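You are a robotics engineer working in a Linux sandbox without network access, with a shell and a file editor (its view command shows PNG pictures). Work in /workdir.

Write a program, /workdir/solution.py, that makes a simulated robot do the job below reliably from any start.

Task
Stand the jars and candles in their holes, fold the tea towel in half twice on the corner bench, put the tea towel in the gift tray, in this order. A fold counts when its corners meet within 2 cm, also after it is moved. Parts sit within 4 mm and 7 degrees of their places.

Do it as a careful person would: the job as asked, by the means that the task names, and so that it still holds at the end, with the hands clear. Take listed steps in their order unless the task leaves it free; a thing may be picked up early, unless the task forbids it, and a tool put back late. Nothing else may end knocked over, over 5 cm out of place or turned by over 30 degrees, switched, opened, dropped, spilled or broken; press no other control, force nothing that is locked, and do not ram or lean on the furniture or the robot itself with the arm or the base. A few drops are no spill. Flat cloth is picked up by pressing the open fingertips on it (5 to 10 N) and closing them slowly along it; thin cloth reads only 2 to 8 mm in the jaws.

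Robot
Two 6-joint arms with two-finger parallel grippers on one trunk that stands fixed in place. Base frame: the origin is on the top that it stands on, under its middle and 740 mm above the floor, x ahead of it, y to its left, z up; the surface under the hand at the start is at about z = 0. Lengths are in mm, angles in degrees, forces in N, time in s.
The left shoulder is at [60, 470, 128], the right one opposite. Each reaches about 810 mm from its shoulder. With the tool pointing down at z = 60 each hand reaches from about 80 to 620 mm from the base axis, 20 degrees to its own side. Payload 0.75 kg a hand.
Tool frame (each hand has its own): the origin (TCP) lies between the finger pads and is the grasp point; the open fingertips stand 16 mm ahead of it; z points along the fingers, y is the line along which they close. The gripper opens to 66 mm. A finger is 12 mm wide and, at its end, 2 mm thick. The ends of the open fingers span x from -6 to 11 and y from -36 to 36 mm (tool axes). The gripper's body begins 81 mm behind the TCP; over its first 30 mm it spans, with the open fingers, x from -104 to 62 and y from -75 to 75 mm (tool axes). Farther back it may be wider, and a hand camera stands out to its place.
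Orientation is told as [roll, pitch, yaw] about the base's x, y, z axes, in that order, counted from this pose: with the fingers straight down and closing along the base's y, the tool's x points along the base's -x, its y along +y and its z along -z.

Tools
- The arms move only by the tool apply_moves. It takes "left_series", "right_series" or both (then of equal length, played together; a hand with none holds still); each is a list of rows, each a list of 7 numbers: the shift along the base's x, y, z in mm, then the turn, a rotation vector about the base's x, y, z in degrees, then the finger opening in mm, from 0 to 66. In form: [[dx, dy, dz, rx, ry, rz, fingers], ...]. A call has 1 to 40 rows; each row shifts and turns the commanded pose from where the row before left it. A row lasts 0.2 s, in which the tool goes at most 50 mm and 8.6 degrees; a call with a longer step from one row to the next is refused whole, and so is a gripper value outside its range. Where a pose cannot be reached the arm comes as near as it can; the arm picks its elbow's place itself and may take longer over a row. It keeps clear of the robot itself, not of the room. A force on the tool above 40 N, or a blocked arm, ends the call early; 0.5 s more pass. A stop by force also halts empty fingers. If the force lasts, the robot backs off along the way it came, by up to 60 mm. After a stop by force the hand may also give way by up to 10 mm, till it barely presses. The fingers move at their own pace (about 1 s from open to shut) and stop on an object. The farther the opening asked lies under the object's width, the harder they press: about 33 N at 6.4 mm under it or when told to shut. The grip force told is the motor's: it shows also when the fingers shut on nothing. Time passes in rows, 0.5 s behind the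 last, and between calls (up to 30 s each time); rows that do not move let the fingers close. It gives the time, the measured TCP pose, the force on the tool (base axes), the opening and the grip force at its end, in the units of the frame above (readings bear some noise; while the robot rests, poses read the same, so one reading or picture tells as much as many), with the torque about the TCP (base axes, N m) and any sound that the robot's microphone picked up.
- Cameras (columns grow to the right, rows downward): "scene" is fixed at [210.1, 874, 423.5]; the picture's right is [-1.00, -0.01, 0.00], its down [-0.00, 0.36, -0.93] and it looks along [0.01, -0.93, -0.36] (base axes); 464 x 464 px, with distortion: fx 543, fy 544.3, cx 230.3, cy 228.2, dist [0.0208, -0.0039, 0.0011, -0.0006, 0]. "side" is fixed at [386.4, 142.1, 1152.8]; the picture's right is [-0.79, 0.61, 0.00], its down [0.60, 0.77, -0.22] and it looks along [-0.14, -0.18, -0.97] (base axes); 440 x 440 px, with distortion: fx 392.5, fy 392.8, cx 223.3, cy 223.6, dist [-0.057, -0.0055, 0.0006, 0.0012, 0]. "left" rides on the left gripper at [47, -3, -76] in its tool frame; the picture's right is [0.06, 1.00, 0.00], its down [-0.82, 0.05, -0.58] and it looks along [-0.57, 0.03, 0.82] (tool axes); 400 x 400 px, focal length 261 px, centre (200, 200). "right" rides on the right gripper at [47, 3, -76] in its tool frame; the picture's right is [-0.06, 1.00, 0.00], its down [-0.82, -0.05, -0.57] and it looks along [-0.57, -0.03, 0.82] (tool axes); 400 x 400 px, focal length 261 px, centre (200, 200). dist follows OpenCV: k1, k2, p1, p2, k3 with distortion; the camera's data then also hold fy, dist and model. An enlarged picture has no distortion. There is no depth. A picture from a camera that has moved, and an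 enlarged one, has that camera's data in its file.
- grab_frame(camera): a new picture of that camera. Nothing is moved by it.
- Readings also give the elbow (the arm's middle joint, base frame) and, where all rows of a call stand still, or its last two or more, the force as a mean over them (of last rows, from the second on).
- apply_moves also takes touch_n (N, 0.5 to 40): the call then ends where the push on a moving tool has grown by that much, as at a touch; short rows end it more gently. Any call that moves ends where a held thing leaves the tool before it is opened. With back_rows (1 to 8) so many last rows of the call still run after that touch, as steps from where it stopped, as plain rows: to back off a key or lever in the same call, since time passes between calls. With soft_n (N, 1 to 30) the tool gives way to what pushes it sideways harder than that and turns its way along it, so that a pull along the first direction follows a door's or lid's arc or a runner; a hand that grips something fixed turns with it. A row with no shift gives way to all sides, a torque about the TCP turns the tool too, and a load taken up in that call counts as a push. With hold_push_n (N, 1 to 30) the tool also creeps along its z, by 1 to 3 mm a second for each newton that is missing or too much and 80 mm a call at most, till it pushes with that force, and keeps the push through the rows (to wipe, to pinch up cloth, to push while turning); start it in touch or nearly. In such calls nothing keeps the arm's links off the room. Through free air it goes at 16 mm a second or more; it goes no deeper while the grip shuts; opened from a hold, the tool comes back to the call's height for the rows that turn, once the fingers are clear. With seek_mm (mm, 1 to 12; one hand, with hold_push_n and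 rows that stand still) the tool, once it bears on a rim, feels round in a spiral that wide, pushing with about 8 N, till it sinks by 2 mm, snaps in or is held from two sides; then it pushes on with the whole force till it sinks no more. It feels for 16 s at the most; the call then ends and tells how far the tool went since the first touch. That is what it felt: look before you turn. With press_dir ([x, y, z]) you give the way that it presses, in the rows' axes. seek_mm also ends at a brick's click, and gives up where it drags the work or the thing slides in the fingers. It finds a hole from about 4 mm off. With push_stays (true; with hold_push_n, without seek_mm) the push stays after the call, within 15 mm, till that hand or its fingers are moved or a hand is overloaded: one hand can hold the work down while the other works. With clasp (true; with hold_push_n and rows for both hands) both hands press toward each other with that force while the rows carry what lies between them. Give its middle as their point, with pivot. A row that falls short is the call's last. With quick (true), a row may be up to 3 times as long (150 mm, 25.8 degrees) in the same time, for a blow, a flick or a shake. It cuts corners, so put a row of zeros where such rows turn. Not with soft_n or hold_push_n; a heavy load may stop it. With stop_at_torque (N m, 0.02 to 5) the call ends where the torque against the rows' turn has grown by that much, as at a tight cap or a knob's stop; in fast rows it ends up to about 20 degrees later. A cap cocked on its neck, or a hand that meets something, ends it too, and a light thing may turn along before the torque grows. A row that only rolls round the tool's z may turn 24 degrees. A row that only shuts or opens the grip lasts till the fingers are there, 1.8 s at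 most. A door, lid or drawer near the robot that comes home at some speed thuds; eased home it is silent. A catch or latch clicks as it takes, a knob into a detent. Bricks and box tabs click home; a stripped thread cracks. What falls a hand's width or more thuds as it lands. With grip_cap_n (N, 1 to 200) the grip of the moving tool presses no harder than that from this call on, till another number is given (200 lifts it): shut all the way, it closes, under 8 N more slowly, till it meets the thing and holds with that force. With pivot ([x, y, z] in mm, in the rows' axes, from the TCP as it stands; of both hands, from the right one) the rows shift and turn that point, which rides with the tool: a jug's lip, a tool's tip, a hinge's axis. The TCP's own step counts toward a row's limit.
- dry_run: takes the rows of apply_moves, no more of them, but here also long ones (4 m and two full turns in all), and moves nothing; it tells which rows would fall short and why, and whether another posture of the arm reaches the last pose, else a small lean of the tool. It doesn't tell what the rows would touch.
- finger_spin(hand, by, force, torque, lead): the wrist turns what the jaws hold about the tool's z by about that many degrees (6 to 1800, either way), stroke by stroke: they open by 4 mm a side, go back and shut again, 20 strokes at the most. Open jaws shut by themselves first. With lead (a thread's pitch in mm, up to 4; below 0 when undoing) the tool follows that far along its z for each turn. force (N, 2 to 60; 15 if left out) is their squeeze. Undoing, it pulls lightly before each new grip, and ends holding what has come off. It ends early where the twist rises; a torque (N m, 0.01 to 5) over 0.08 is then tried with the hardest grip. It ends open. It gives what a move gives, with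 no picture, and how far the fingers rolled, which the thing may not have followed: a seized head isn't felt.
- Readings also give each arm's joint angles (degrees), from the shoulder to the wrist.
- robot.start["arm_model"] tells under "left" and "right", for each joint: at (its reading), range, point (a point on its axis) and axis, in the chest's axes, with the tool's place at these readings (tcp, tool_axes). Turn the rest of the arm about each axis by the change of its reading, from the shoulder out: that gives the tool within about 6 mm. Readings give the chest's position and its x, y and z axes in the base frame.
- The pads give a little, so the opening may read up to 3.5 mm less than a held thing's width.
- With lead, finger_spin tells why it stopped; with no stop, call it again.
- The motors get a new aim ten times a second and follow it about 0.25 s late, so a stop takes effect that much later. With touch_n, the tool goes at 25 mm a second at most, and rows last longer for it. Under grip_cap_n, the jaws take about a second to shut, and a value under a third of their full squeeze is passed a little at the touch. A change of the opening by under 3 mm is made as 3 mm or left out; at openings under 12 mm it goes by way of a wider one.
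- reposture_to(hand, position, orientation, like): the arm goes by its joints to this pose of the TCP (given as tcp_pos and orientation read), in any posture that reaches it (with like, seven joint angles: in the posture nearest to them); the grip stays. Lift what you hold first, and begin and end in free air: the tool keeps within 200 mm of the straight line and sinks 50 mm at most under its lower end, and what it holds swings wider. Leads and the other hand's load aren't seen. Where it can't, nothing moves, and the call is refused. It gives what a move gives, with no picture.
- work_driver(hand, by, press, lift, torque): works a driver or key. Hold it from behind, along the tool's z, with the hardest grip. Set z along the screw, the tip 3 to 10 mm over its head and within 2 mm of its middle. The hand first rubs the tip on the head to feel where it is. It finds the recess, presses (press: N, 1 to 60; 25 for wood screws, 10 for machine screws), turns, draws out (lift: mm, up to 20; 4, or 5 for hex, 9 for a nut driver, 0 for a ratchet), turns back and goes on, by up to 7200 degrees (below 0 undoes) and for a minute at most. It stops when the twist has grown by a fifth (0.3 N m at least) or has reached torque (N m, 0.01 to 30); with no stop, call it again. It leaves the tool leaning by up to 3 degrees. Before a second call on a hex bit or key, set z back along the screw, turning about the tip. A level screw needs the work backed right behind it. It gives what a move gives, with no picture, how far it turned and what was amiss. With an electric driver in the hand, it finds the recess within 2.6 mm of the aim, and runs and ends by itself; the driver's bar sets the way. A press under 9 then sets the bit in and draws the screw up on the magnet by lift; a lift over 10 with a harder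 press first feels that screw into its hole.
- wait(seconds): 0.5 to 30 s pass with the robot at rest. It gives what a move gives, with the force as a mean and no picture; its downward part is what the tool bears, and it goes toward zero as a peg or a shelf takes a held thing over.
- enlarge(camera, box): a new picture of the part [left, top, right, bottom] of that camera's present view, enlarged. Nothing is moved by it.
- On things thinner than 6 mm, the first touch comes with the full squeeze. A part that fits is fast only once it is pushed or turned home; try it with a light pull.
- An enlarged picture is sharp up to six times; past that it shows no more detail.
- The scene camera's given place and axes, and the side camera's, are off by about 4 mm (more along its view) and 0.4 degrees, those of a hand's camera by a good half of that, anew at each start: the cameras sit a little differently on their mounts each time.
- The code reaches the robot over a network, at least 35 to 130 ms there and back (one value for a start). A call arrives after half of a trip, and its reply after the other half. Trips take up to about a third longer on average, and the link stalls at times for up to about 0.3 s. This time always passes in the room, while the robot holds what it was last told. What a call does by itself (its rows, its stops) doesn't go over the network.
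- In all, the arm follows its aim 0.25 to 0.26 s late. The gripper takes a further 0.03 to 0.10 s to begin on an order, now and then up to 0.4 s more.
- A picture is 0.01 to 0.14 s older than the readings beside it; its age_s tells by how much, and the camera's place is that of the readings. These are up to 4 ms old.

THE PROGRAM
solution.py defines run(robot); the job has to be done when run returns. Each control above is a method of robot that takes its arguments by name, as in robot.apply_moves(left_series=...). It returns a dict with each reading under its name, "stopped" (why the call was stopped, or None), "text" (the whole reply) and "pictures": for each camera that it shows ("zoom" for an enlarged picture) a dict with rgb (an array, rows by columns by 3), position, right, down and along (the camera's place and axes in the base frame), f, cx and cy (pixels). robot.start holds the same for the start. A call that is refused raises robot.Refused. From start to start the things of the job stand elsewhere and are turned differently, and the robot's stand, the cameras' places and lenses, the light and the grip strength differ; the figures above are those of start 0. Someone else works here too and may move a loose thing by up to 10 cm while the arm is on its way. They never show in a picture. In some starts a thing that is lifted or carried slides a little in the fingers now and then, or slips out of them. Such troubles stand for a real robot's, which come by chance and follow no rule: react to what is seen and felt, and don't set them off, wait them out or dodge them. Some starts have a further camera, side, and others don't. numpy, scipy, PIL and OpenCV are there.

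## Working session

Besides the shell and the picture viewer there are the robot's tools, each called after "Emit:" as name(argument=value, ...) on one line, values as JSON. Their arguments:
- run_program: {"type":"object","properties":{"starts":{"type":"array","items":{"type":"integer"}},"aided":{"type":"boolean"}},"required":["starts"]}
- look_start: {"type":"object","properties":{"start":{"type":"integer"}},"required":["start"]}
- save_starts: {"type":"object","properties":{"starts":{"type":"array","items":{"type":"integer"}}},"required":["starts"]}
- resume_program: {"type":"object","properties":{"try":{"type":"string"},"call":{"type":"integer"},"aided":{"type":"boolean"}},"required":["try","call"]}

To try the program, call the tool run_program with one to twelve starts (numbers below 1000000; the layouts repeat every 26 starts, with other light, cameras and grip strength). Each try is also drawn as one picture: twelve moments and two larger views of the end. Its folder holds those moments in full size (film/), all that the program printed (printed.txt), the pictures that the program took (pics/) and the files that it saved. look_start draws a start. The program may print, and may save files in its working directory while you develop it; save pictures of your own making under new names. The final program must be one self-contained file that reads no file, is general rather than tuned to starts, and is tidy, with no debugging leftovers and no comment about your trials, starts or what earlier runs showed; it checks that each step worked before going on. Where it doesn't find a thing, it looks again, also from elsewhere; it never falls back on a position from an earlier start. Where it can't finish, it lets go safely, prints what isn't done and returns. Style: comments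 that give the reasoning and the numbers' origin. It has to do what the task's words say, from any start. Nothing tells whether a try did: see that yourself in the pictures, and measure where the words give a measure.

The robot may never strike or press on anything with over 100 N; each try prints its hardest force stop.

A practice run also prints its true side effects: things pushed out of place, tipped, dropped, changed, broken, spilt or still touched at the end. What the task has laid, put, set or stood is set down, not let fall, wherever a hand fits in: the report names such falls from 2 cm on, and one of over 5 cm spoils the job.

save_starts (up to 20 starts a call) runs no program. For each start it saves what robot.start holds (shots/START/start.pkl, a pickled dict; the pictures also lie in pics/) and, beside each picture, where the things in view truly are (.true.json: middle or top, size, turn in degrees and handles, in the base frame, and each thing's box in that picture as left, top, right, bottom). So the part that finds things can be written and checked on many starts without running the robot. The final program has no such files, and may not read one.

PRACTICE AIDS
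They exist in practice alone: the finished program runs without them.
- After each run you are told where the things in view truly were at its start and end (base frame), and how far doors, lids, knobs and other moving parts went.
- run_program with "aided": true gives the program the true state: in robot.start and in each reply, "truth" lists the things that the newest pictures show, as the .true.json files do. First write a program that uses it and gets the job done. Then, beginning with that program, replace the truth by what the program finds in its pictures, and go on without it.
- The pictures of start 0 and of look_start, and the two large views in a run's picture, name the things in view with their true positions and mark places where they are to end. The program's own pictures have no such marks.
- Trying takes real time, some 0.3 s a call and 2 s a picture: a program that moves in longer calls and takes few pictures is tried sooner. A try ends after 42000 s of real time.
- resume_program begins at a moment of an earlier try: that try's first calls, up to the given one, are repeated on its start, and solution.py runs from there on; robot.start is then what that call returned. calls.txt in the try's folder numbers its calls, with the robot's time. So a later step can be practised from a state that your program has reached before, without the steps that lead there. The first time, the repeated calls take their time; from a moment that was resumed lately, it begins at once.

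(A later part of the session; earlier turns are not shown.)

View /workdir/viz/m_scene0.png

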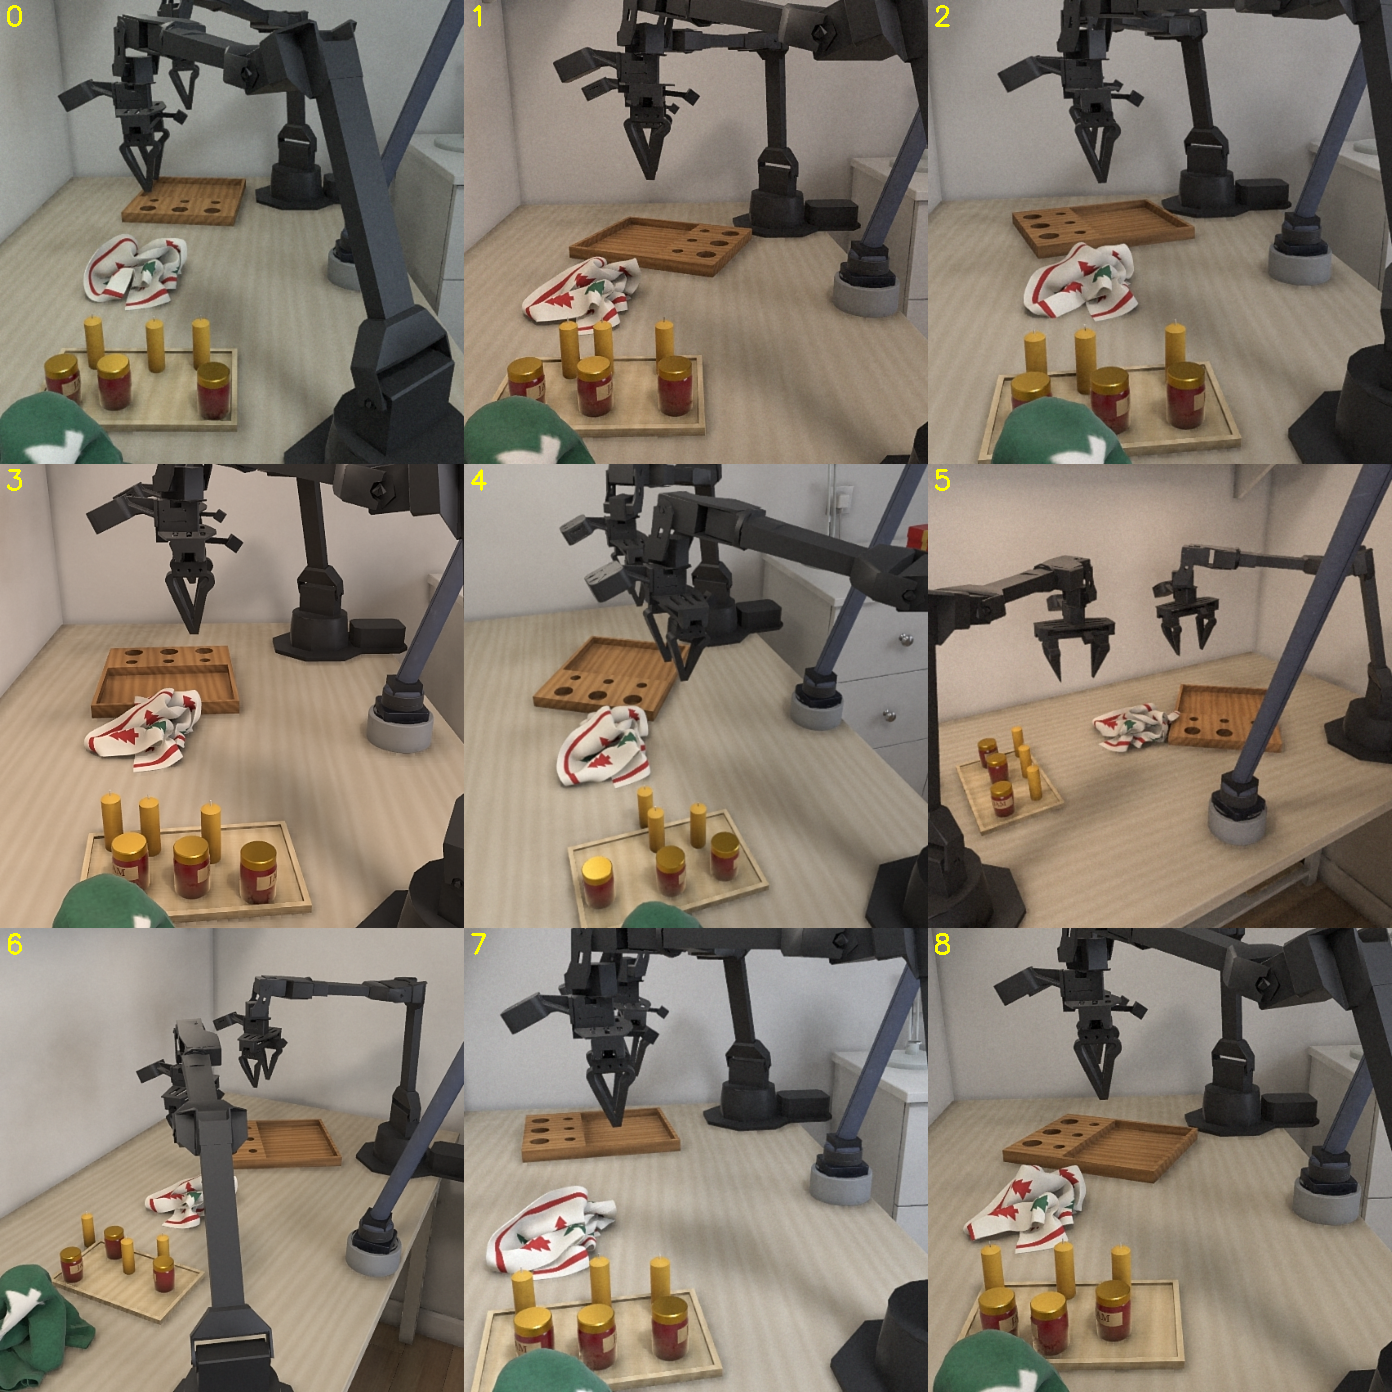

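View /workdir/viz/m_side0.png

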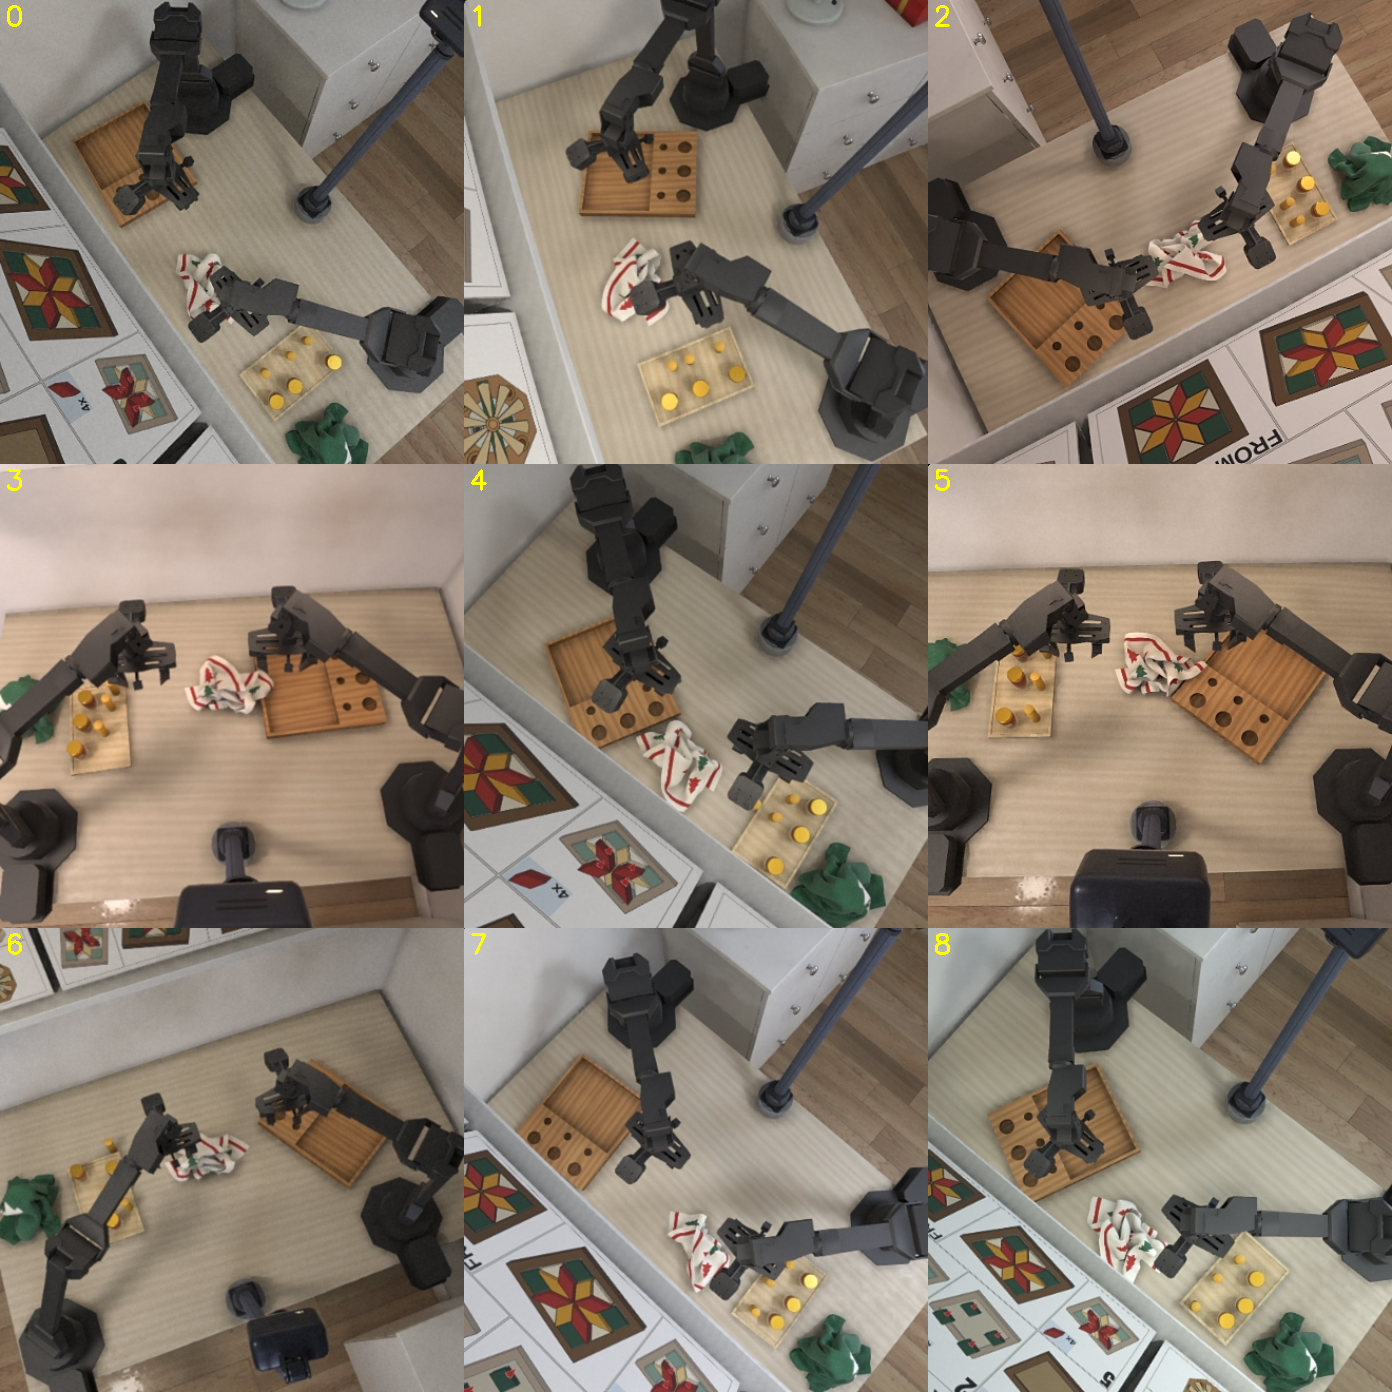

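```bash
cd /workdir; python3 - <<'E'
import json,pickle
for s in range(26):
    d=pickle.load(open(f'shots/{s}/start.pkl','rb'))
    t=json.load(open(f'shots/{s}/pics/000_scene.true.json'))['things']
    g=lambda n:[x for x in t if x['name']==n]
    tr=g('gift tray')[0]; tw=g('tea towel')[0]; b=g('corner bench')[0]; bd=g('plywood goods board')[0]
    others=[(x['name'],x.get('centre')) for x in t if x['name'] not in('gift tray','tea towel','corner bench','plywood goods board','jam jar','beeswax candle')]
    print(s,'side' in d['pictures'],'tray',tr['centre'][:2],tr['yaw'],'towel',tw['centre'][:2],tw['lies_open'],'bench',b['top'][:2],'board',bd['centre'][:2],bd['yaw'],others, len(g('jam jar')),len(g('beeswax candle')),[x['tilt'] for x in g('jam jar')+g('beeswax candle') if x['tilt']])
E
```

```text
0 True tray [329.0, -428.0] -6.0 towel [373.0, 5.0] 0.24 bench [300.0, -22.0] board [330.0, 312.0] -90.0 [('green t-shirt', [379.0, 510.0, 35.0])] 3 3 []
1 True tray [327.0, -310.0] 66.0 towel [436.0, -23.0] 0.23 bench [350.0, -72.0] board [393.0, 242.0] -91.0 [('green t-shirt', [429.0, 460.0, 35.0])] 3 3 []
2 True tray [317.0, -305.0] -74.0 towel [339.0, 25.0] 0.23 bench [300.0, 28.0] board [330.0, 362.0] -90.0 [] 3 3 []
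3 True tray [389.0, -252.0] -177.0 towel [388.0, -16.0] 0.24 bench [300.0, -22.0] board [318.0, 325.0] -85.0 [('green t-shirt', [378.0, 510.0, 35.0])] 3 3 []
4 True tray [346.0, -276.0] -30.0 towel [403.0, -7.0] 0.24 bench [350.0, -72.0] board [381.0, 285.0] -88.0 [('green t-shirt', [429.0, 460.0, 35.0])] 3 3 []
5 True tray [332.0, -246.0] 50.0 towel [371.0, -17.0] 0.22 bench [300.0, -22.0] board [330.0, 312.0] -90.0 [('green t-shirt', [379.0, 510.0, 35.0])] 3 3 []
6 True tray [379.0, -396.0] -59.0 towel [399.0, -33.0] 0.22 bench [350.0, -72.0] board [380.0, 262.0] -90.0 [('green t-shirt', [429.0, 460.0, 35.0])] 3 3 []
7 True tray [410.0, -368.0] -85.0 towel [447.0, 113.0] 0.19 bench [350.0, 28.0] board [397.0, 361.0] -86.0 [('green t-shirt', [428.0, 560.0, 35.0])] 3 3 []
8 True tray [347.0, -313.0] -115.0 towel [447.0, -21.0] 0.25 bench [350.0, -72.0] board [378.0, 259.0] -94.0 [('green t-shirt', [429.0, 460.0, 35.0])] 3 3 []
9 True tray [327.0, -303.0] 157.0 towel [395.0, -54.0] 0.23 bench [350.0, -72.0] board [383.0, 257.0] -93.0 [('green t-shirt', [429.0, 460.0, 35.0])] 3 3 []
10 True tray [358.0, -174.0] 144.0 towel [421.0, 91.0] 0.18 bench [350.0, 28.0] board [388.0, 344.0] -83.0 [] 3 3 []
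11 True tray [280.0, -196.0] 94.0 towel [446.0, 49.0] 0.21 bench [350.0, 28.0] board [386.0, 333.0] -84.0 [] 3 3 []
12 True tray [368.0, -220.0] 4.0 towel [311.0, 30.0] 0.22 bench [250.0, 28.0] board [294.0, 360.0] -86.0 [('green t-shirt', [328.0, 560.0, 35.0])] 3 3 []
13 True tray [319.0, -244.0] -154.0 towel [395.0, -15.0] 0.24 bench [300.0, -22.0] board [321.0, 328.0] -87.0 [('green t-shirt', [378.0, 510.0, 35.0])] 3 3 []
14 True tray [398.0, -185.0] -91.0 towel [357.0, 10.0] 0.21 bench [300.0, 28.0] board [330.0, 362.0] -90.0 [] 3 3 []
15 True tray [385.0, -463.0] -112.0 towel [417.0, -98.0] 0.22 bench [350.0, -72.0] board [380.0, 262.0] -90.0 [('green t-shirt', [429.0, 460.0, 35.0])] 3 3 []
16 True tray [321.0, -162.0] -94.0 towel [380.0, -6.0] 0.22 bench [300.0, -22.0] board [330.0, 312.0] -90.0 [('green t-shirt', [379.0, 510.0, 35.0])] 3 3 []
17 True tray [362.0, -348.0] -8.0 towel [435.0, -110.0] 0.23 bench [350.0, -72.0] board [381.0, 267.0] -92.0 [('green t-shirt', [428.0, 460.0, 35.0])] 3 3 []
18 True tray [330.0, -461.0] 14.0 towel [423.0, -45.0] 0.24 bench [350.0, -72.0] board [382.0, 218.0] -86.0 [('green t-shirt', [428.0, 460.0, 35.0])] 3 3 []
19 True tray [347.0, -229.0] 180.0 towel [430.0, 12.0] 0.21 bench [350.0, -72.0] board [380.0, 262.0] -90.0 [('green t-shirt', [428.0, 460.0, 35.0])] 3 3 []
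20 True tray [388.0, -351.0] 86.0 towel [381.0, -17.0] 0.23 bench [350.0, -72.0] board [372.0, 247.0] -97.0 [('green t-shirt', [429.0, 460.0, 35.0])] 3 3 []
21 True tray [326.0, -363.0] 108.0 towel [475.0, -61.0] 0.24 bench [350.0, -72.0] board [383.0, 277.0] -88.0 [('green t-shirt', [428.0, 460.0, 35.0])] 3 3 []
22 True tray [336.0, -287.0] 164.0 towel [373.0, 5.0] 0.24 bench [300.0, -22.0] board [340.0, 267.0] -81.0 [('green t-shirt', [379.0, 510.0, 35.0])] 3 3 []
23 True tray [331.0, -347.0] 115.0 towel [448.0, -4.0] 0.21 bench [350.0, -72.0] board [380.0, 273.0] -95.0 [('green t-shirt', [429.0, 460.0, 35.0])] 3 3 []
24 True tray [325.0, -204.0] -122.0 towel [357.0, 26.0] 0.22 bench [300.0, -22.0] board [330.0, 312.0] -90.0 [('green t-shirt', [379.0, 510.0, 35.0])] 3 3 []
25 True tray [347.0, -204.0] -15.0 towel [472.0, 8.0] 0.22 bench [350.0, 28.0] board [394.0, 341.0] -83.0 [] 3 3 []
```

View /workdir/viz/m_side1.png

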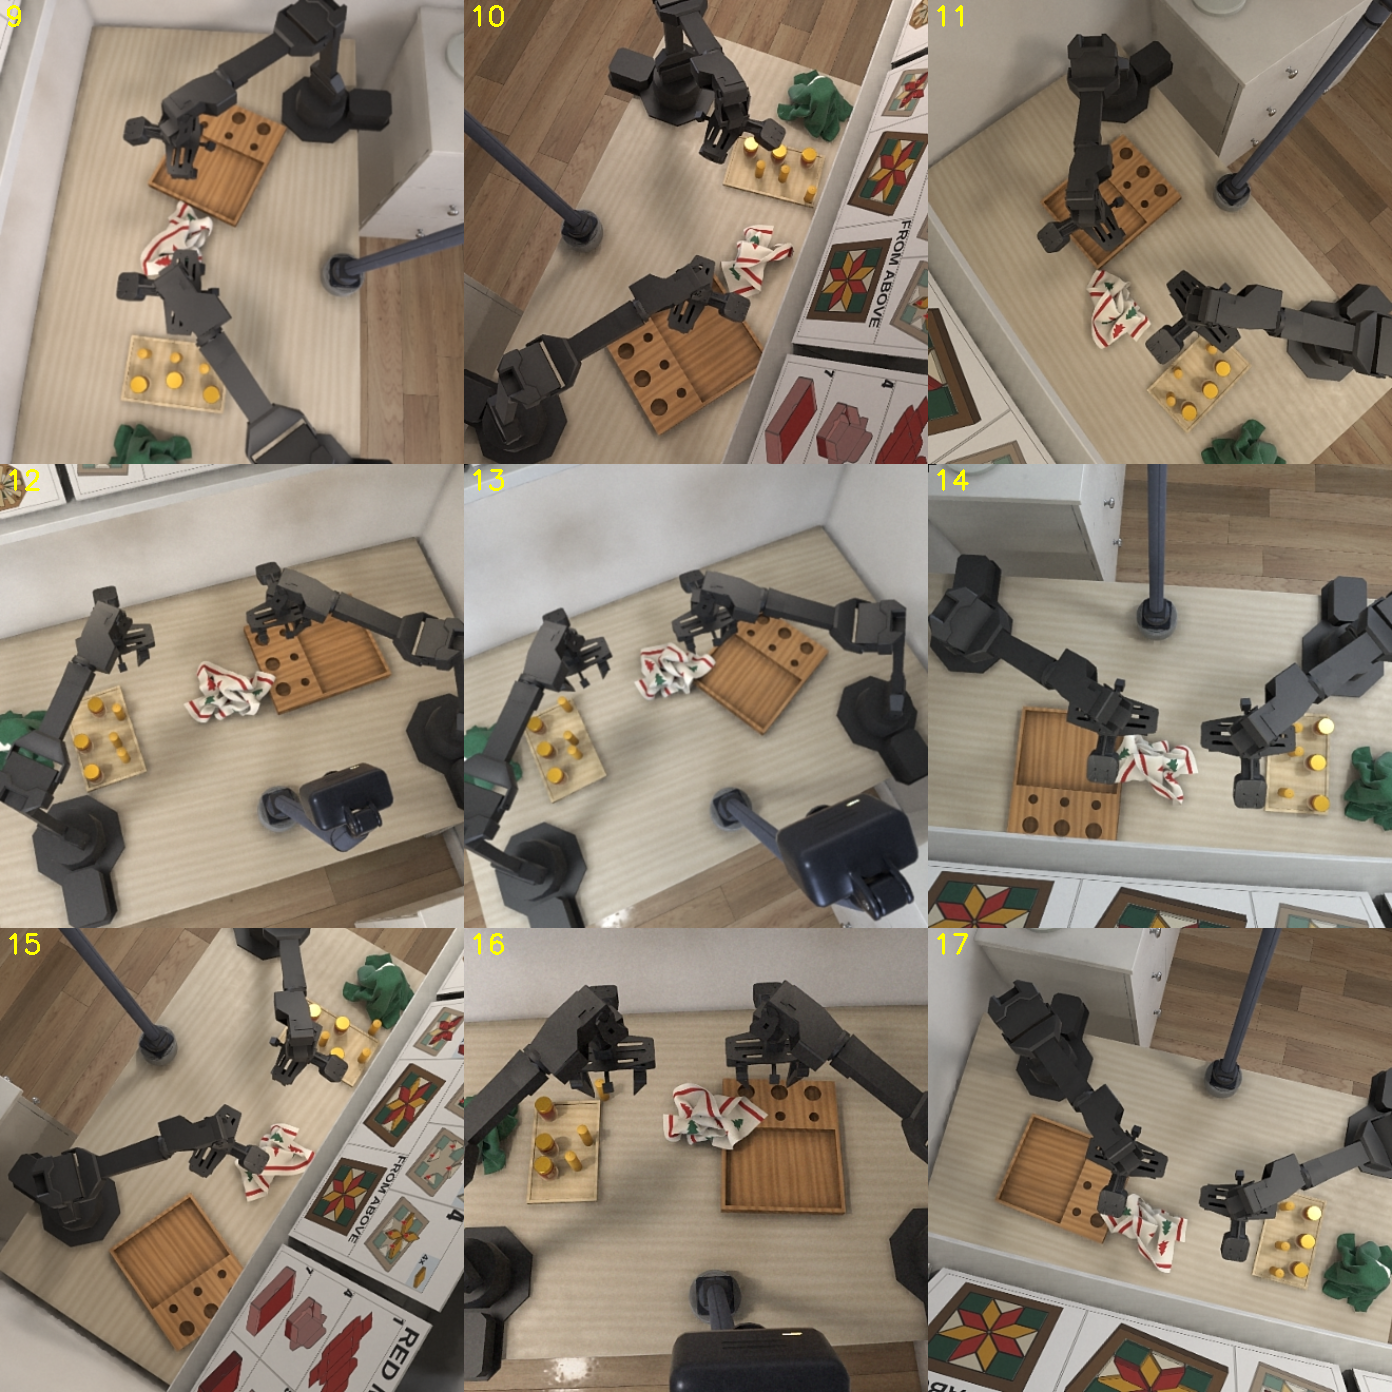

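View /workdir/viz/m_side2.png

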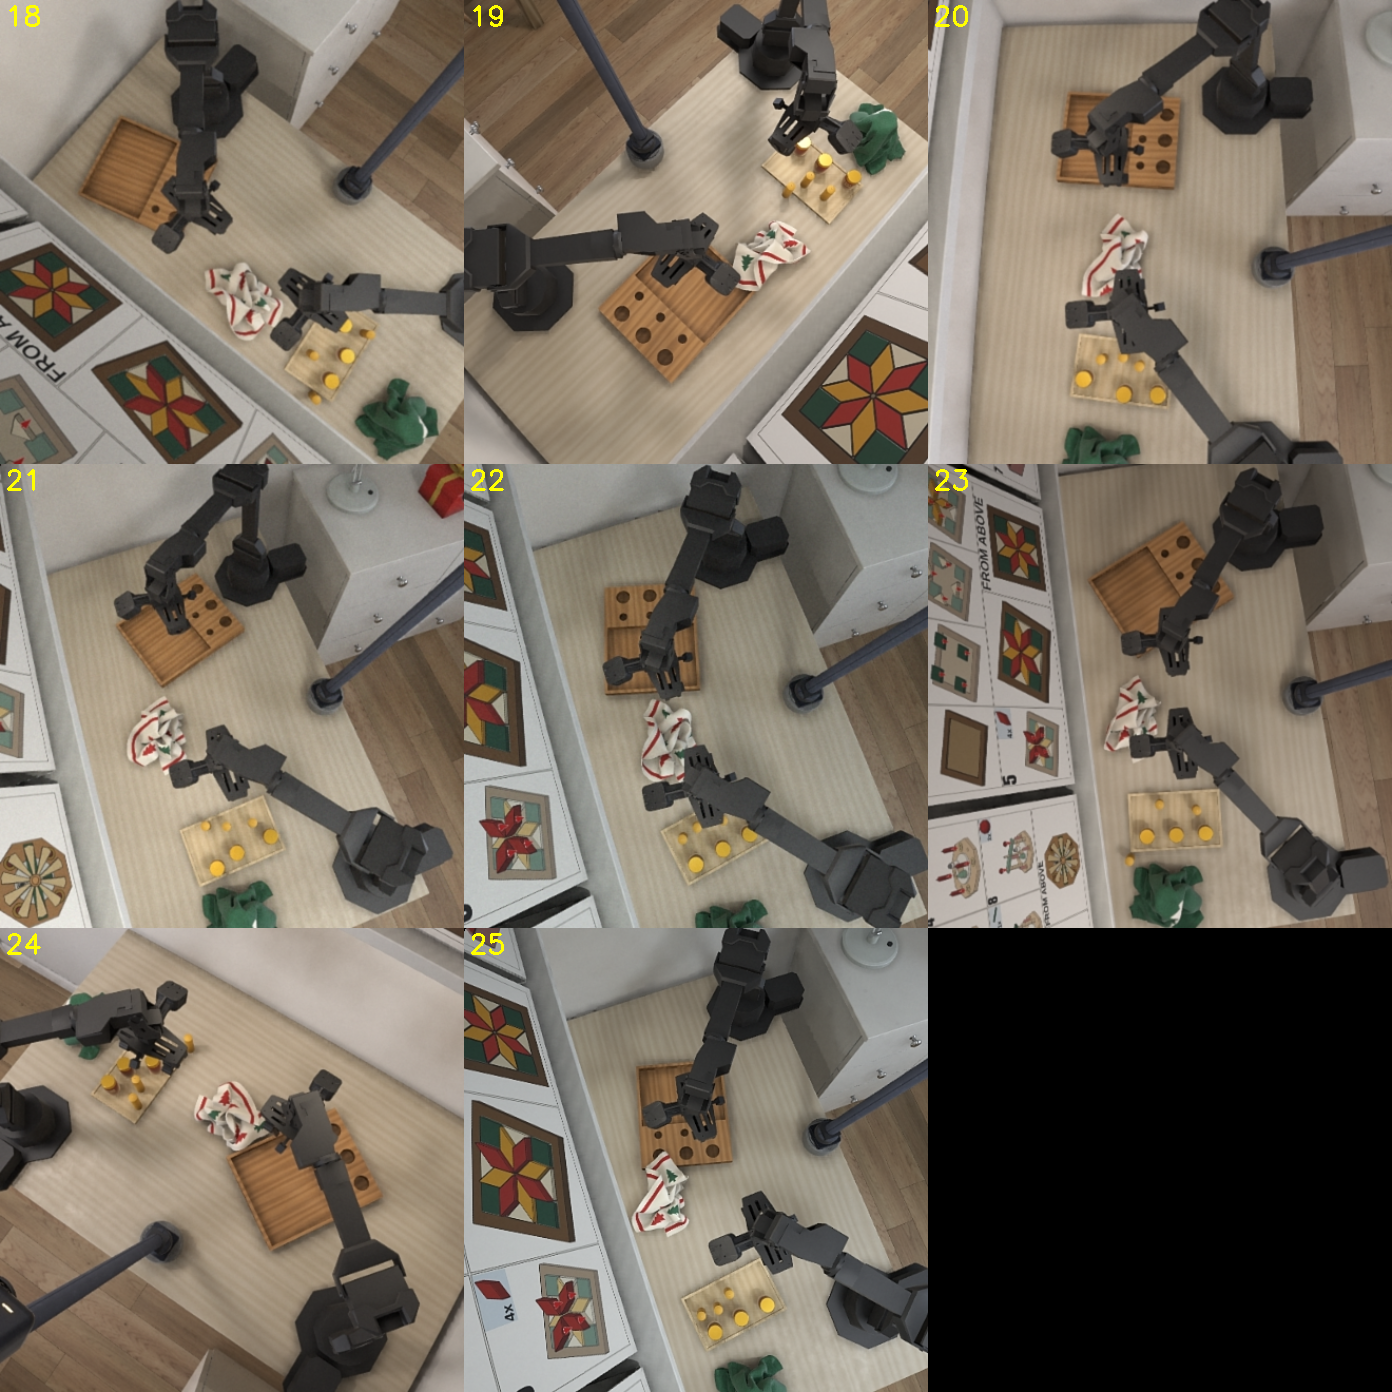

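View /workdir/viz/m_scene1.png

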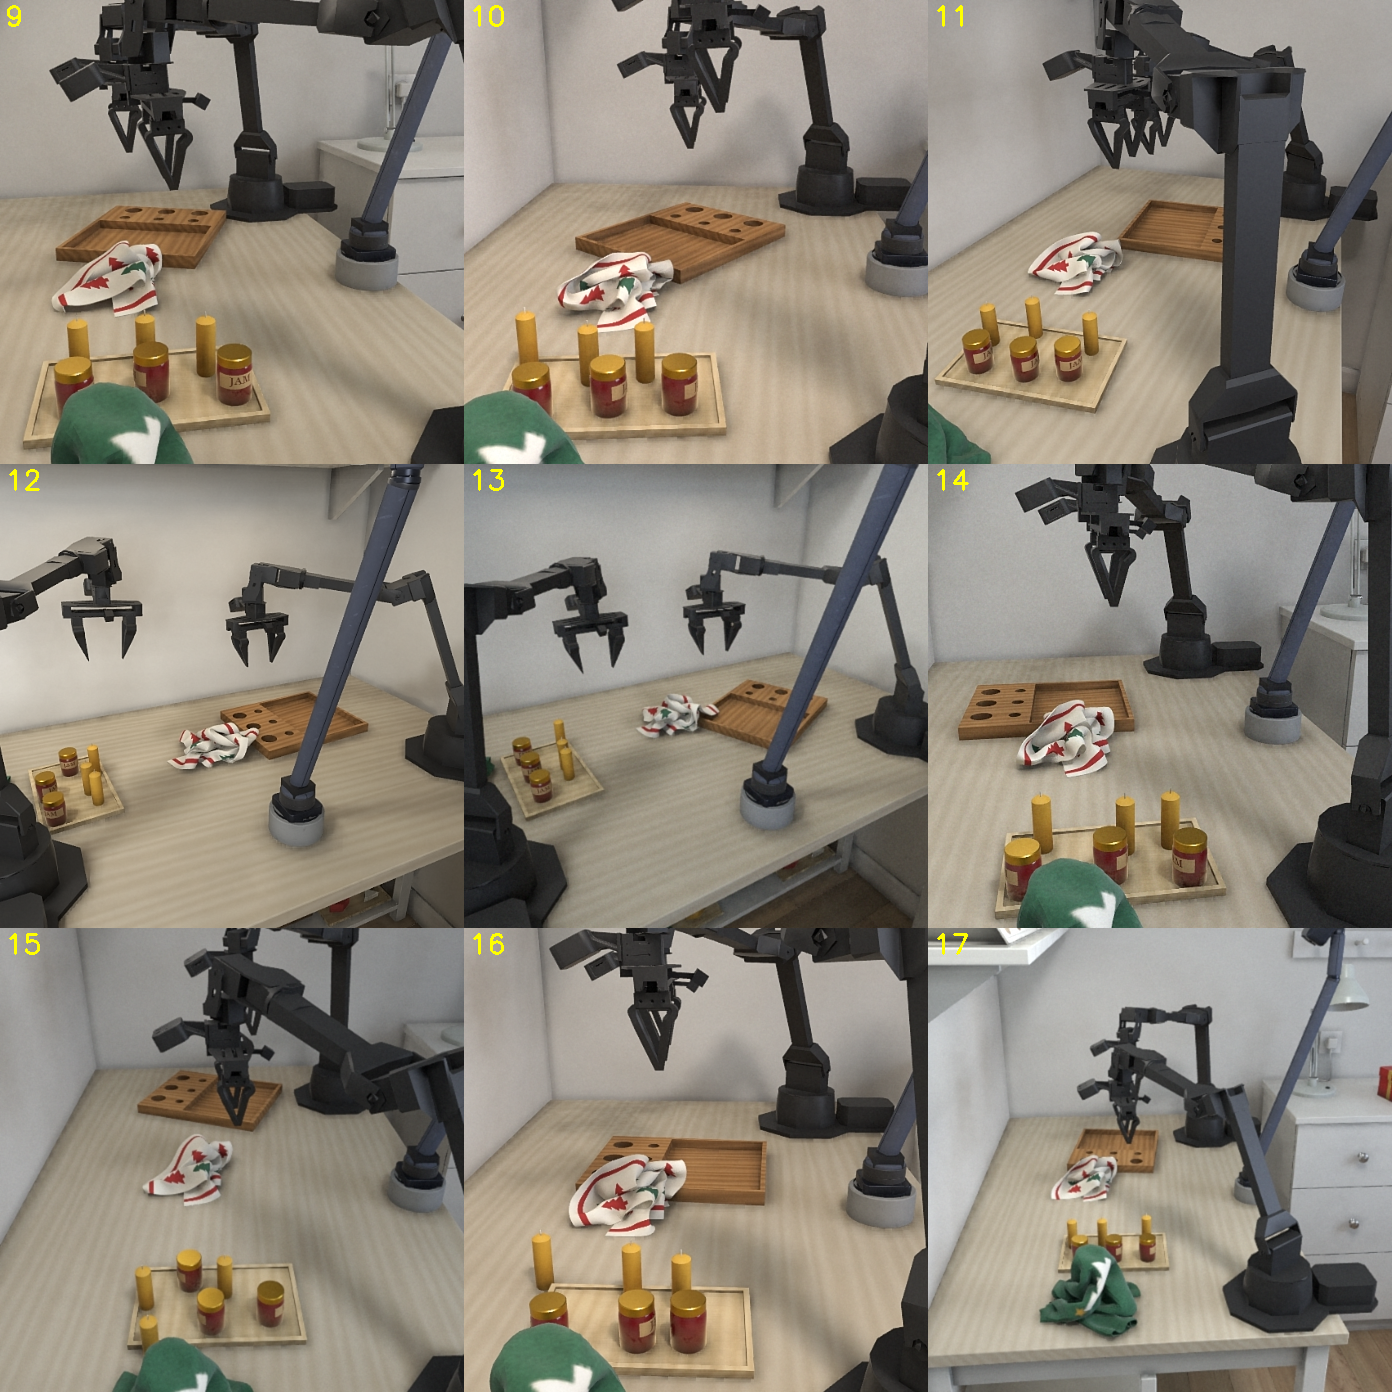

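```bash
cd /workdir; cat > solution.py <<'E'
import numpy as np, time, os, pickle, json
from scipy.spatial.transform import Rotation as Rot
import cv2
def run(robot):
    print(os.getcwd(), os.listdir('.'), [a for a in dir(robot) if not a.startswith('_')])
    s=robot.start
    print(s.keys())
    print(type(s.get('truth')), str(s.get('truth'))[:300])
    t=time.time()
    r=robot.apply_moves(left_series=[[0,20,10,0,0,0,66]]*5)
    print(time.time()-t, r.keys()); print(r['text']); print({k:v['rgb'].shape for k,v in r['pictures'].items()}, time.time()-t)
    print(str(r.get('truth'))[:300])
    t=time.time()
    r=robot.grab_frame(camera='left'); print(time.time()-t, r.keys()); print(r['text']); print({k:v['rgb'].shape for k,v in r['pictures'].items()}, time.time()-t)
    t=time.time()
    r=robot.wait(seconds=2); print(time.time()-t); print(r['text'])
    r=robot.dry_run(left_series=[[0,-200,-200,0,0,0,66],[0,-100,0,0,0,0,66],[0,-100,0,0,0,0,66],[0,-100,0,0,0,0,66]]); print(r.keys(), r['text'])
    r=robot.apply_moves(right_series=[[-8,10,-4,0,0,2,66]]*15); print(r['text'])
    r=robot.grab_frame(camera='right')
    t=time.time()
    r=robot.enlarge(camera='right',box=[100,20,300,220]); print(time.time()-t,r['text']); print({k:{a:(b.shape if a=='rgb' else b) for a,b in v.items()} for k,v in r['pictures'].items()})
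    r=robot.enlarge(camera='scene',box=[70,220,200,330]); print({k:{a:(b.shape if a=='rgb' else b) for a,b in v.items()} for k,v in r['pictures'].items()})
    r=robot.enlarge(camera='side',box=[60,90,200,230]); print({k:{a:(b.shape if a=='rgb' else b) for a,b in v.items()} for k,v in r['pictures'].items()})
    open('test.txt','w').write('hi')
E
```

```text
(no output)
```

Emit:
run_program(starts=[0], aided=true)

```text
start 0: the program ran to its end; ended at 9 s after 9 calls; force stops 0; side effects: none; picture: runs/003_start0/film.png
truly, at the start (base frame, mm): gift tray middle [329.0, -428.0, 12.0], turned -6.0 degrees; jam jar middle [237.0, 359.0, 33.0], turned 2.0 degrees; jam jar middle [353.0, 343.0, 33.0], turned -19.0 degrees; jam jar middle [413.0, 343.0, 33.0], turned -90.0 degrees; beeswax candle middle [256.0, 276.0, 41.0], turned -90.0 degrees; beeswax candle middle [314.0, 279.0, 41.0], turned 149.0 degrees; beeswax candle middle [393.0, 272.0, 41.0], turned -135.0 degrees; tea towel middle [373.0, 5.0, 21.0], its own corners [[387.0, 120.0, 2.0], [318.0, -9.0, 1.0], [394.0, -110.0, 1.0], [404.0, 79.0, 1.0]], 24% lying open; corner bench top [300.0, -22.0, 0.0], turned -90.0 degrees; gift tray top [323.0, -484.0, 6.0], turned -6.0 degrees; plywood goods board middle [330.0, 312.0, 5.0], turned -90.0 degrees; green t-shirt middle [379.0, 510.0, 35.0], its own corners (two of the hem, then the upper outer ends) [[281.0, 488.0, 2.0], [371.0, 475.0, 1.0], [450.0, 439.0, 1.0], [344.0, 608.0, 1.0]], the middle of its top edge [476.0, 549.0, 8.0], 22% lying open
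truly, at the end (base frame, mm): gift tray middle [329.0, -428.0, 12.0], turned -6.0 degrees; jam jar middle [237.0, 359.0, 33.0], turned 2.0 degrees; jam jar middle [353.0, 343.0, 33.0], turned -19.0 degrees; jam jar middle [413.0, 343.0, 33.0], turned -90.0 degrees; beeswax candle middle [256.0, 276.0, 41.0], turned -90.0 degrees; beeswax candle middle [314.0, 279.0, 41.0], turned 149.0 degrees; beeswax candle middle [393.0, 272.0, 41.0], turned -135.0 degrees; tea towel middle [373.0, 5.0, 21.0], its own corners [[387.0, 120.0, 2.0], [318.0, -9.0, 1.0], [394.0, -110.0, 1.0], [404.0, 79.0, 1.0]], 24% lying open; corner bench top [300.0, -22.0, 0.0], turned -90.0 degrees; gift tray top [323.0, -484.0, 6.0], turned -6.0 degrees; plywood goods board middle [330.0, 312.0, 5.0], turned -90.0 degrees; green t-shirt middle [379.0, 510.0, 35.0], its own corners (two of the hem, then the upper outer ends) [[281.0, 488.0, 2.0], [371.0, 475.0, 1.0], [450.0, 439.0, 1.0], [344.0, 608.0, 1.0]], the middle of its top edge [476.0, 549.0, 8.0], 22% lying open
eft_wrist_force: [3.2, -4.8, 1.2]
left_mean force: [4.58, -4.68, 2.36]
left_ft_torque: [-0.06, -0.06, 0.02]
left_opening: 66.0
left_grasp_force: 0.1
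left_joint angles: [44.5, 8.1, 0.0, 73.3, -0.2, 99.8, 44.5]
left_elbow: [132.0, 399.1, 417.1]
right_tcp_pos: [307.6, -175.4, 288.6]
right_orientation: [-0.4, 0.4, 0.0]
right_wrist_force: [-0.2, -0.3, 0.3]
right_mean force: [-0.14, 0.14, -0.18]
right_ft_torque: [-0.03, -0.02, -0.03]
right_opening: 66.0
right_grasp_force: 0.2
right_joint angles: [49.9, 6.9, 0.0, 69.7, 0.1, 104.0, 49.9]
right_elbow: [121.0, -397.2, 419.1]
chest position: [0.1, -0.2, 128.0]
chest axes: [[1.0, 0.0, 0.0], [0.0, 1.0, 0.0], [0.0, 0.0, 1.0]]
dict_keys(['stopped', 'text', 'left hand would fall short', 'truth', 'pictures']) left hand would fall short: row 2, 3, 4 (row 2: the arm is stretched; short by 51.0 mm and 0.0 degrees; no clear posture reaches the last pose from here)
clock: 8.5
left_tcp_pos: [340.9, 195.6, 262.6]
left_orientation: [1.0, 0.7, 0.1]
left_wrist_force: [3.0, -4.0, 1.1]
left_ft_torque: [-0.04, -0.06, 0.02]
left_opening: 66.0
left_grasp_force: 0.1
left_joint angles: [44.4, 7.9, 0.0, 73.4, -0.2, 99.9, 44.5]
left_elbow: [132.1, 400.0, 417.2]
right_tcp_pos: [187.5, -28.4, 228.8]
right_orientation: [-0.5, 0.4, 29.5]
right_wrist_force: [-1.8, -5.9, -2.8]
right_ft_torque: [0.1, 0.02, 0.0]
right_opening: 66.0
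right_grasp_force: 0.0
right_joint angles: [73.9, 21.4, 0.0, 60.4, 0.0, 98.9, 44.4]
right_elbow: [106.1, -311.9, 386.0]
right joints allow a turn about the tool's z of: [130.0, -210.0]
chest position: [0.1, -0.2, 128.0]
chest axes: [[1.0, 0.0, 0.0], [0.0, 1.0, 0.0], [0.0, 0.0, 1.0]]
0.3854656219482422 2.00 times; it has an f, cx and cy of its own
{'zoom': {'position': array([143.7, -47.6, 304.7]), 'right': array([-0.4396,  0.8982, -0.0078]), 'down': array([0.7358, 0.365 , 0.5704]), 'along': array([ 0.5152,  0.2451, -0.8213]), 'f': 522.6, 'cx': 200.0, 'cy': 360.0, 'age_s': 0.024, 'rgb': (400, 400, 3)}}
{'zoom': {'position': array([210.1, 874. , 423.5]), 'right': array([-0.9999, -0.0127,  0.    ]), 'down': array([-0.0045,  0.3553, -0.9347]), 'along': array([ 0.0119, -0.9347, -0.3554]), 'f': 1942.1, 'cx': 572.0, 'cy': 65.2, 'age_s': 0.105, 'rgb': (464, 464, 3)}}
{'zoom': {'position': array([ 386.4,  142.1, 1152.8]), 'right': array([-0.7899,  0.6133,  0.    ]), 'down': array([ 0.5976,  0.7697, -0.2247]), 'along': array([-0.1378, -0.1775, -0.9744]), 'f': 1204.7, 'cx': 511.3, 'cy': 419.0, 'age_s': 0.057, 'rgb': (440, 440, 3)}}
```

```bash
cd /workdir; ls -R runs/003_start0; cat runs/003_start0/calls.txt; grep -v -E "^(right_|chest|left_elbow|left_ft)" runs/003_start0/printed.txt | cut -c1-420 | head -60
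```

```text
runs/003_start0:
calls.txt
film
film.png
pics
printed.txt
solution.py
test.txt

runs/003_start0/film:
00_0s.png
01_0s.png
02_0s.png
03_9s.png
04_9s.png
05_9s.png
06_9s.png
07_9s.png
08_9s.png
09_9s.png
10_9s.png
11_9s.png

runs/003_start0/pics:
000_left.json
000_left.png
000_right.json
000_right.png
000_scene.json
000_scene.png
000_side.json
000_side.png
002_left.json
002_left.png
007_right.json
007_right.png
008_zoom.json
008_zoom.png
009_zoom.json
009_zoom.png
010_zoom.json
010_zoom.png
1 1.6 s apply_moves
2 1.9 s grab_frame
3 4.6 s wait
4 4.7 s dry_run
5 8.5 s apply_moves
6 8.6 s grab_frame
7 8.8 s enlarge
8 8.9 s enlarge
9 9.0 s enlarge
/workdir/runs/003_start0 ['.link', 'solution.py', 'printed.txt', 'pics'] ['Refused', 'start']
dict_keys(['stopped', 'text', 'clock', 'left_tcp_pos', 'left_orientation', 'left_wrist_force', 'left_ft_torque', 'left_opening', 'left_grasp_force', 'left_joint angles', 'left_elbow', 'right_tcp_pos', 'right_orientation', 'right_wrist_force', 'right_ft_torque', 'right_opening', 'right_grasp_force', 'right_joint angles', 'right_elbow', 'chest position', 'chest axes', 'truth', 'pictures', 'arm_model'])
<class 'list'> [{'name': 'gift tray', 'centre': [329.0, -428.0, 12.0], 'size': [256.0, 310.0, 24.0], 'yaw': -6.0, 'tilt': 0, 'foot_top_z': [0.0, 24.0]}, {'name': 'jam jar', 'centre': [237.0, 359.0, 33.0], 'size': [38.0, 38.0, 54.0], 'yaw': 2.0, 'tilt': 0, 'foot_top_z': [6.0, 60.0]}, {'name': 'jam jar', 'centre': [
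1.2558600902557373 dict_keys(['stopped', 'text', 'clock', 'left_tcp_pos', 'left_orientation', 'left_wrist_force', 'left_ft_torque', 'left_opening', 'left_grasp_force', 'left_joint angles', 'left_elbow', 'right_tcp_pos', 'right_orientation', 'right_wrist_force', 'right_ft_torque', 'right_opening', 'right_grasp_force', 'right_joint angles', 'right_elbow', "left joints allow a turn about the tool's z of", 'chest positio
clock: 1.6
left_tcp_pos: [341.6, 194.0, 262.1]
left_orientation: [0.9, 0.6, 0.1]
left_wrist_force: [4.4, -5.2, 2.4]
left_opening: 66.0
left_grasp_force: 0.2
left_joint angles: [44.5, 8.2, 0.0, 73.1, -0.2, 99.7, 44.5]
left joints allow a turn about the tool's z of: [220.0, -130.0]
{} 1.2558963298797607
[{'name': 'gift tray', 'centre': [329.0, -428.0, 12.0], 'size': [256.0, 310.0, 24.0], 'yaw': -6.0, 'tilt': 0, 'foot_top_z': [0.0, 24.0]}, {'name': 'jam jar', 'centre': [237.0, 359.0, 33.0], 'size': [38.0, 38.0, 54.0], 'yaw': 2.0, 'tilt': 0, 'foot_top_z': [6.0, 60.0]}, {'name': 'jam jar', 'centre': [
0.5284438133239746 dict_keys(['stopped', 'text', 'taken', 'truth', 'pictures'])
taken
{'left': (400, 400, 3)} 0.5284786224365234
1.8512706756591797
clock: 4.6
left_tcp_pos: [341.4, 194.6, 262.4]
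left_orientation: [1.0, 0.6, 0.1]
left_wrist_force: [3.2, -4.8, 1.2]
left_mean force: [4.58, -4.68, 2.36]
left_opening: 66.0
left_grasp_force: 0.1
left_joint angles: [44.5, 8.1, 0.0, 73.3, -0.2, 99.8, 44.5]
dict_keys(['stopped', 'text', 'left hand would fall short', 'truth', 'pictures']) left hand would fall short: row 2, 3, 4 (row 2: the arm is stretched; short by 51.0 mm and 0.0 degrees; no clear posture reaches the last pose from here)
clock: 8.5
left_tcp_pos: [340.9, 195.6, 262.6]
left_orientation: [1.0, 0.7, 0.1]
left_wrist_force: [3.0, -4.0, 1.1]
left_opening: 66.0
left_grasp_force: 0.1
left_joint angles: [44.4, 7.9, 0.0, 73.4, -0.2, 99.9, 44.5]
right joints allow a turn about the tool's z of: [130.0, -210.0]
0.3854656219482422 2.00 times; it has an f, cx and cy of its own
{'zoom': {'position': array([143.7, -47.6, 304.7]), 'right': array([-0.4396,  0.8982, -0.0078]), 'down': array([0.7358, 0.365 , 0.5704]), 'along': array([ 0.5152,  0.2451, -0.8213]), 'f': 522.6, 'cx': 200.0, 'cy': 360.0, 'age_s': 0.024, 'rgb': (400, 400, 3)}}
{'zoom': {'position': array([210.1, 874. , 423.5]), 'right': array([-0.9999, -0.0127,  0.    ]), 'down': array([-0.0045,  0.3553, -0.9347]), 'along': array([ 0.0119, -0.9347, -0.3554]), 'f': 1942.1, 'cx': 572.0, 'cy': 65.2, 'age_s': 0.105, 'rgb': (464, 464, 3)}}
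{'zoom': {'position': array([ 386.4,  142.1, 1152.8]), 'right': array([-0.7899,  0.6133,  0.    ]), 'down': array([ 0.5976,  0.7697, -0.2247]), 'along': array([-0.1378, -0.1775, -0.9744]), 'f': 1204.7, 'cx': 511.3, 'cy': 419.0, 'age_s': 0.057, 'rgb': (440, 440, 3)}}
```

```bash
cd /workdir; cat > dev/tile.py <<'E'
import sys,cv2,numpy as np,os
# usage: tile.py out cols size files...
out,cols,size=sys.argv[1],int(sys.argv[2]),int(sys.argv[3])
ims=[]
for f in sys.argv[4:]:
    im=cv2.imread(f)
    h,w=im.shape[:2]; k=size/max(h,w)
    im=cv2.resize(im,(int(round(w*k)),int(round(h*k))),interpolation=cv2.INTER_AREA if k<1 else cv2.INTER_CUBIC)
    c=np.zeros((size,size,3),np.uint8); c[:im.shape[0],:im.shape[1]]=im
    cv2.putText(c,os.path.basename(f)[:-4],(3,14),0,0.45,(0,0,0),3); cv2.putText(c,os.path.basename(f)[:-4],(3,14),0,0.45,(0,255,255),1)
    ims.append(c)
while len(ims)%cols: ims.append(np.zeros((size,size,3),np.uint8))
cv2.imwrite(out,np.vstack([np.hstack(ims[i:i+cols]) for i in range(0,len(ims),cols)]))
E
python3 dev/tile.py viz/a.png 3 460 runs/003_start0/pics/{002_left,007_right,008_zoom,009_zoom,010_zoom}.png
```

```text
(no output)
```

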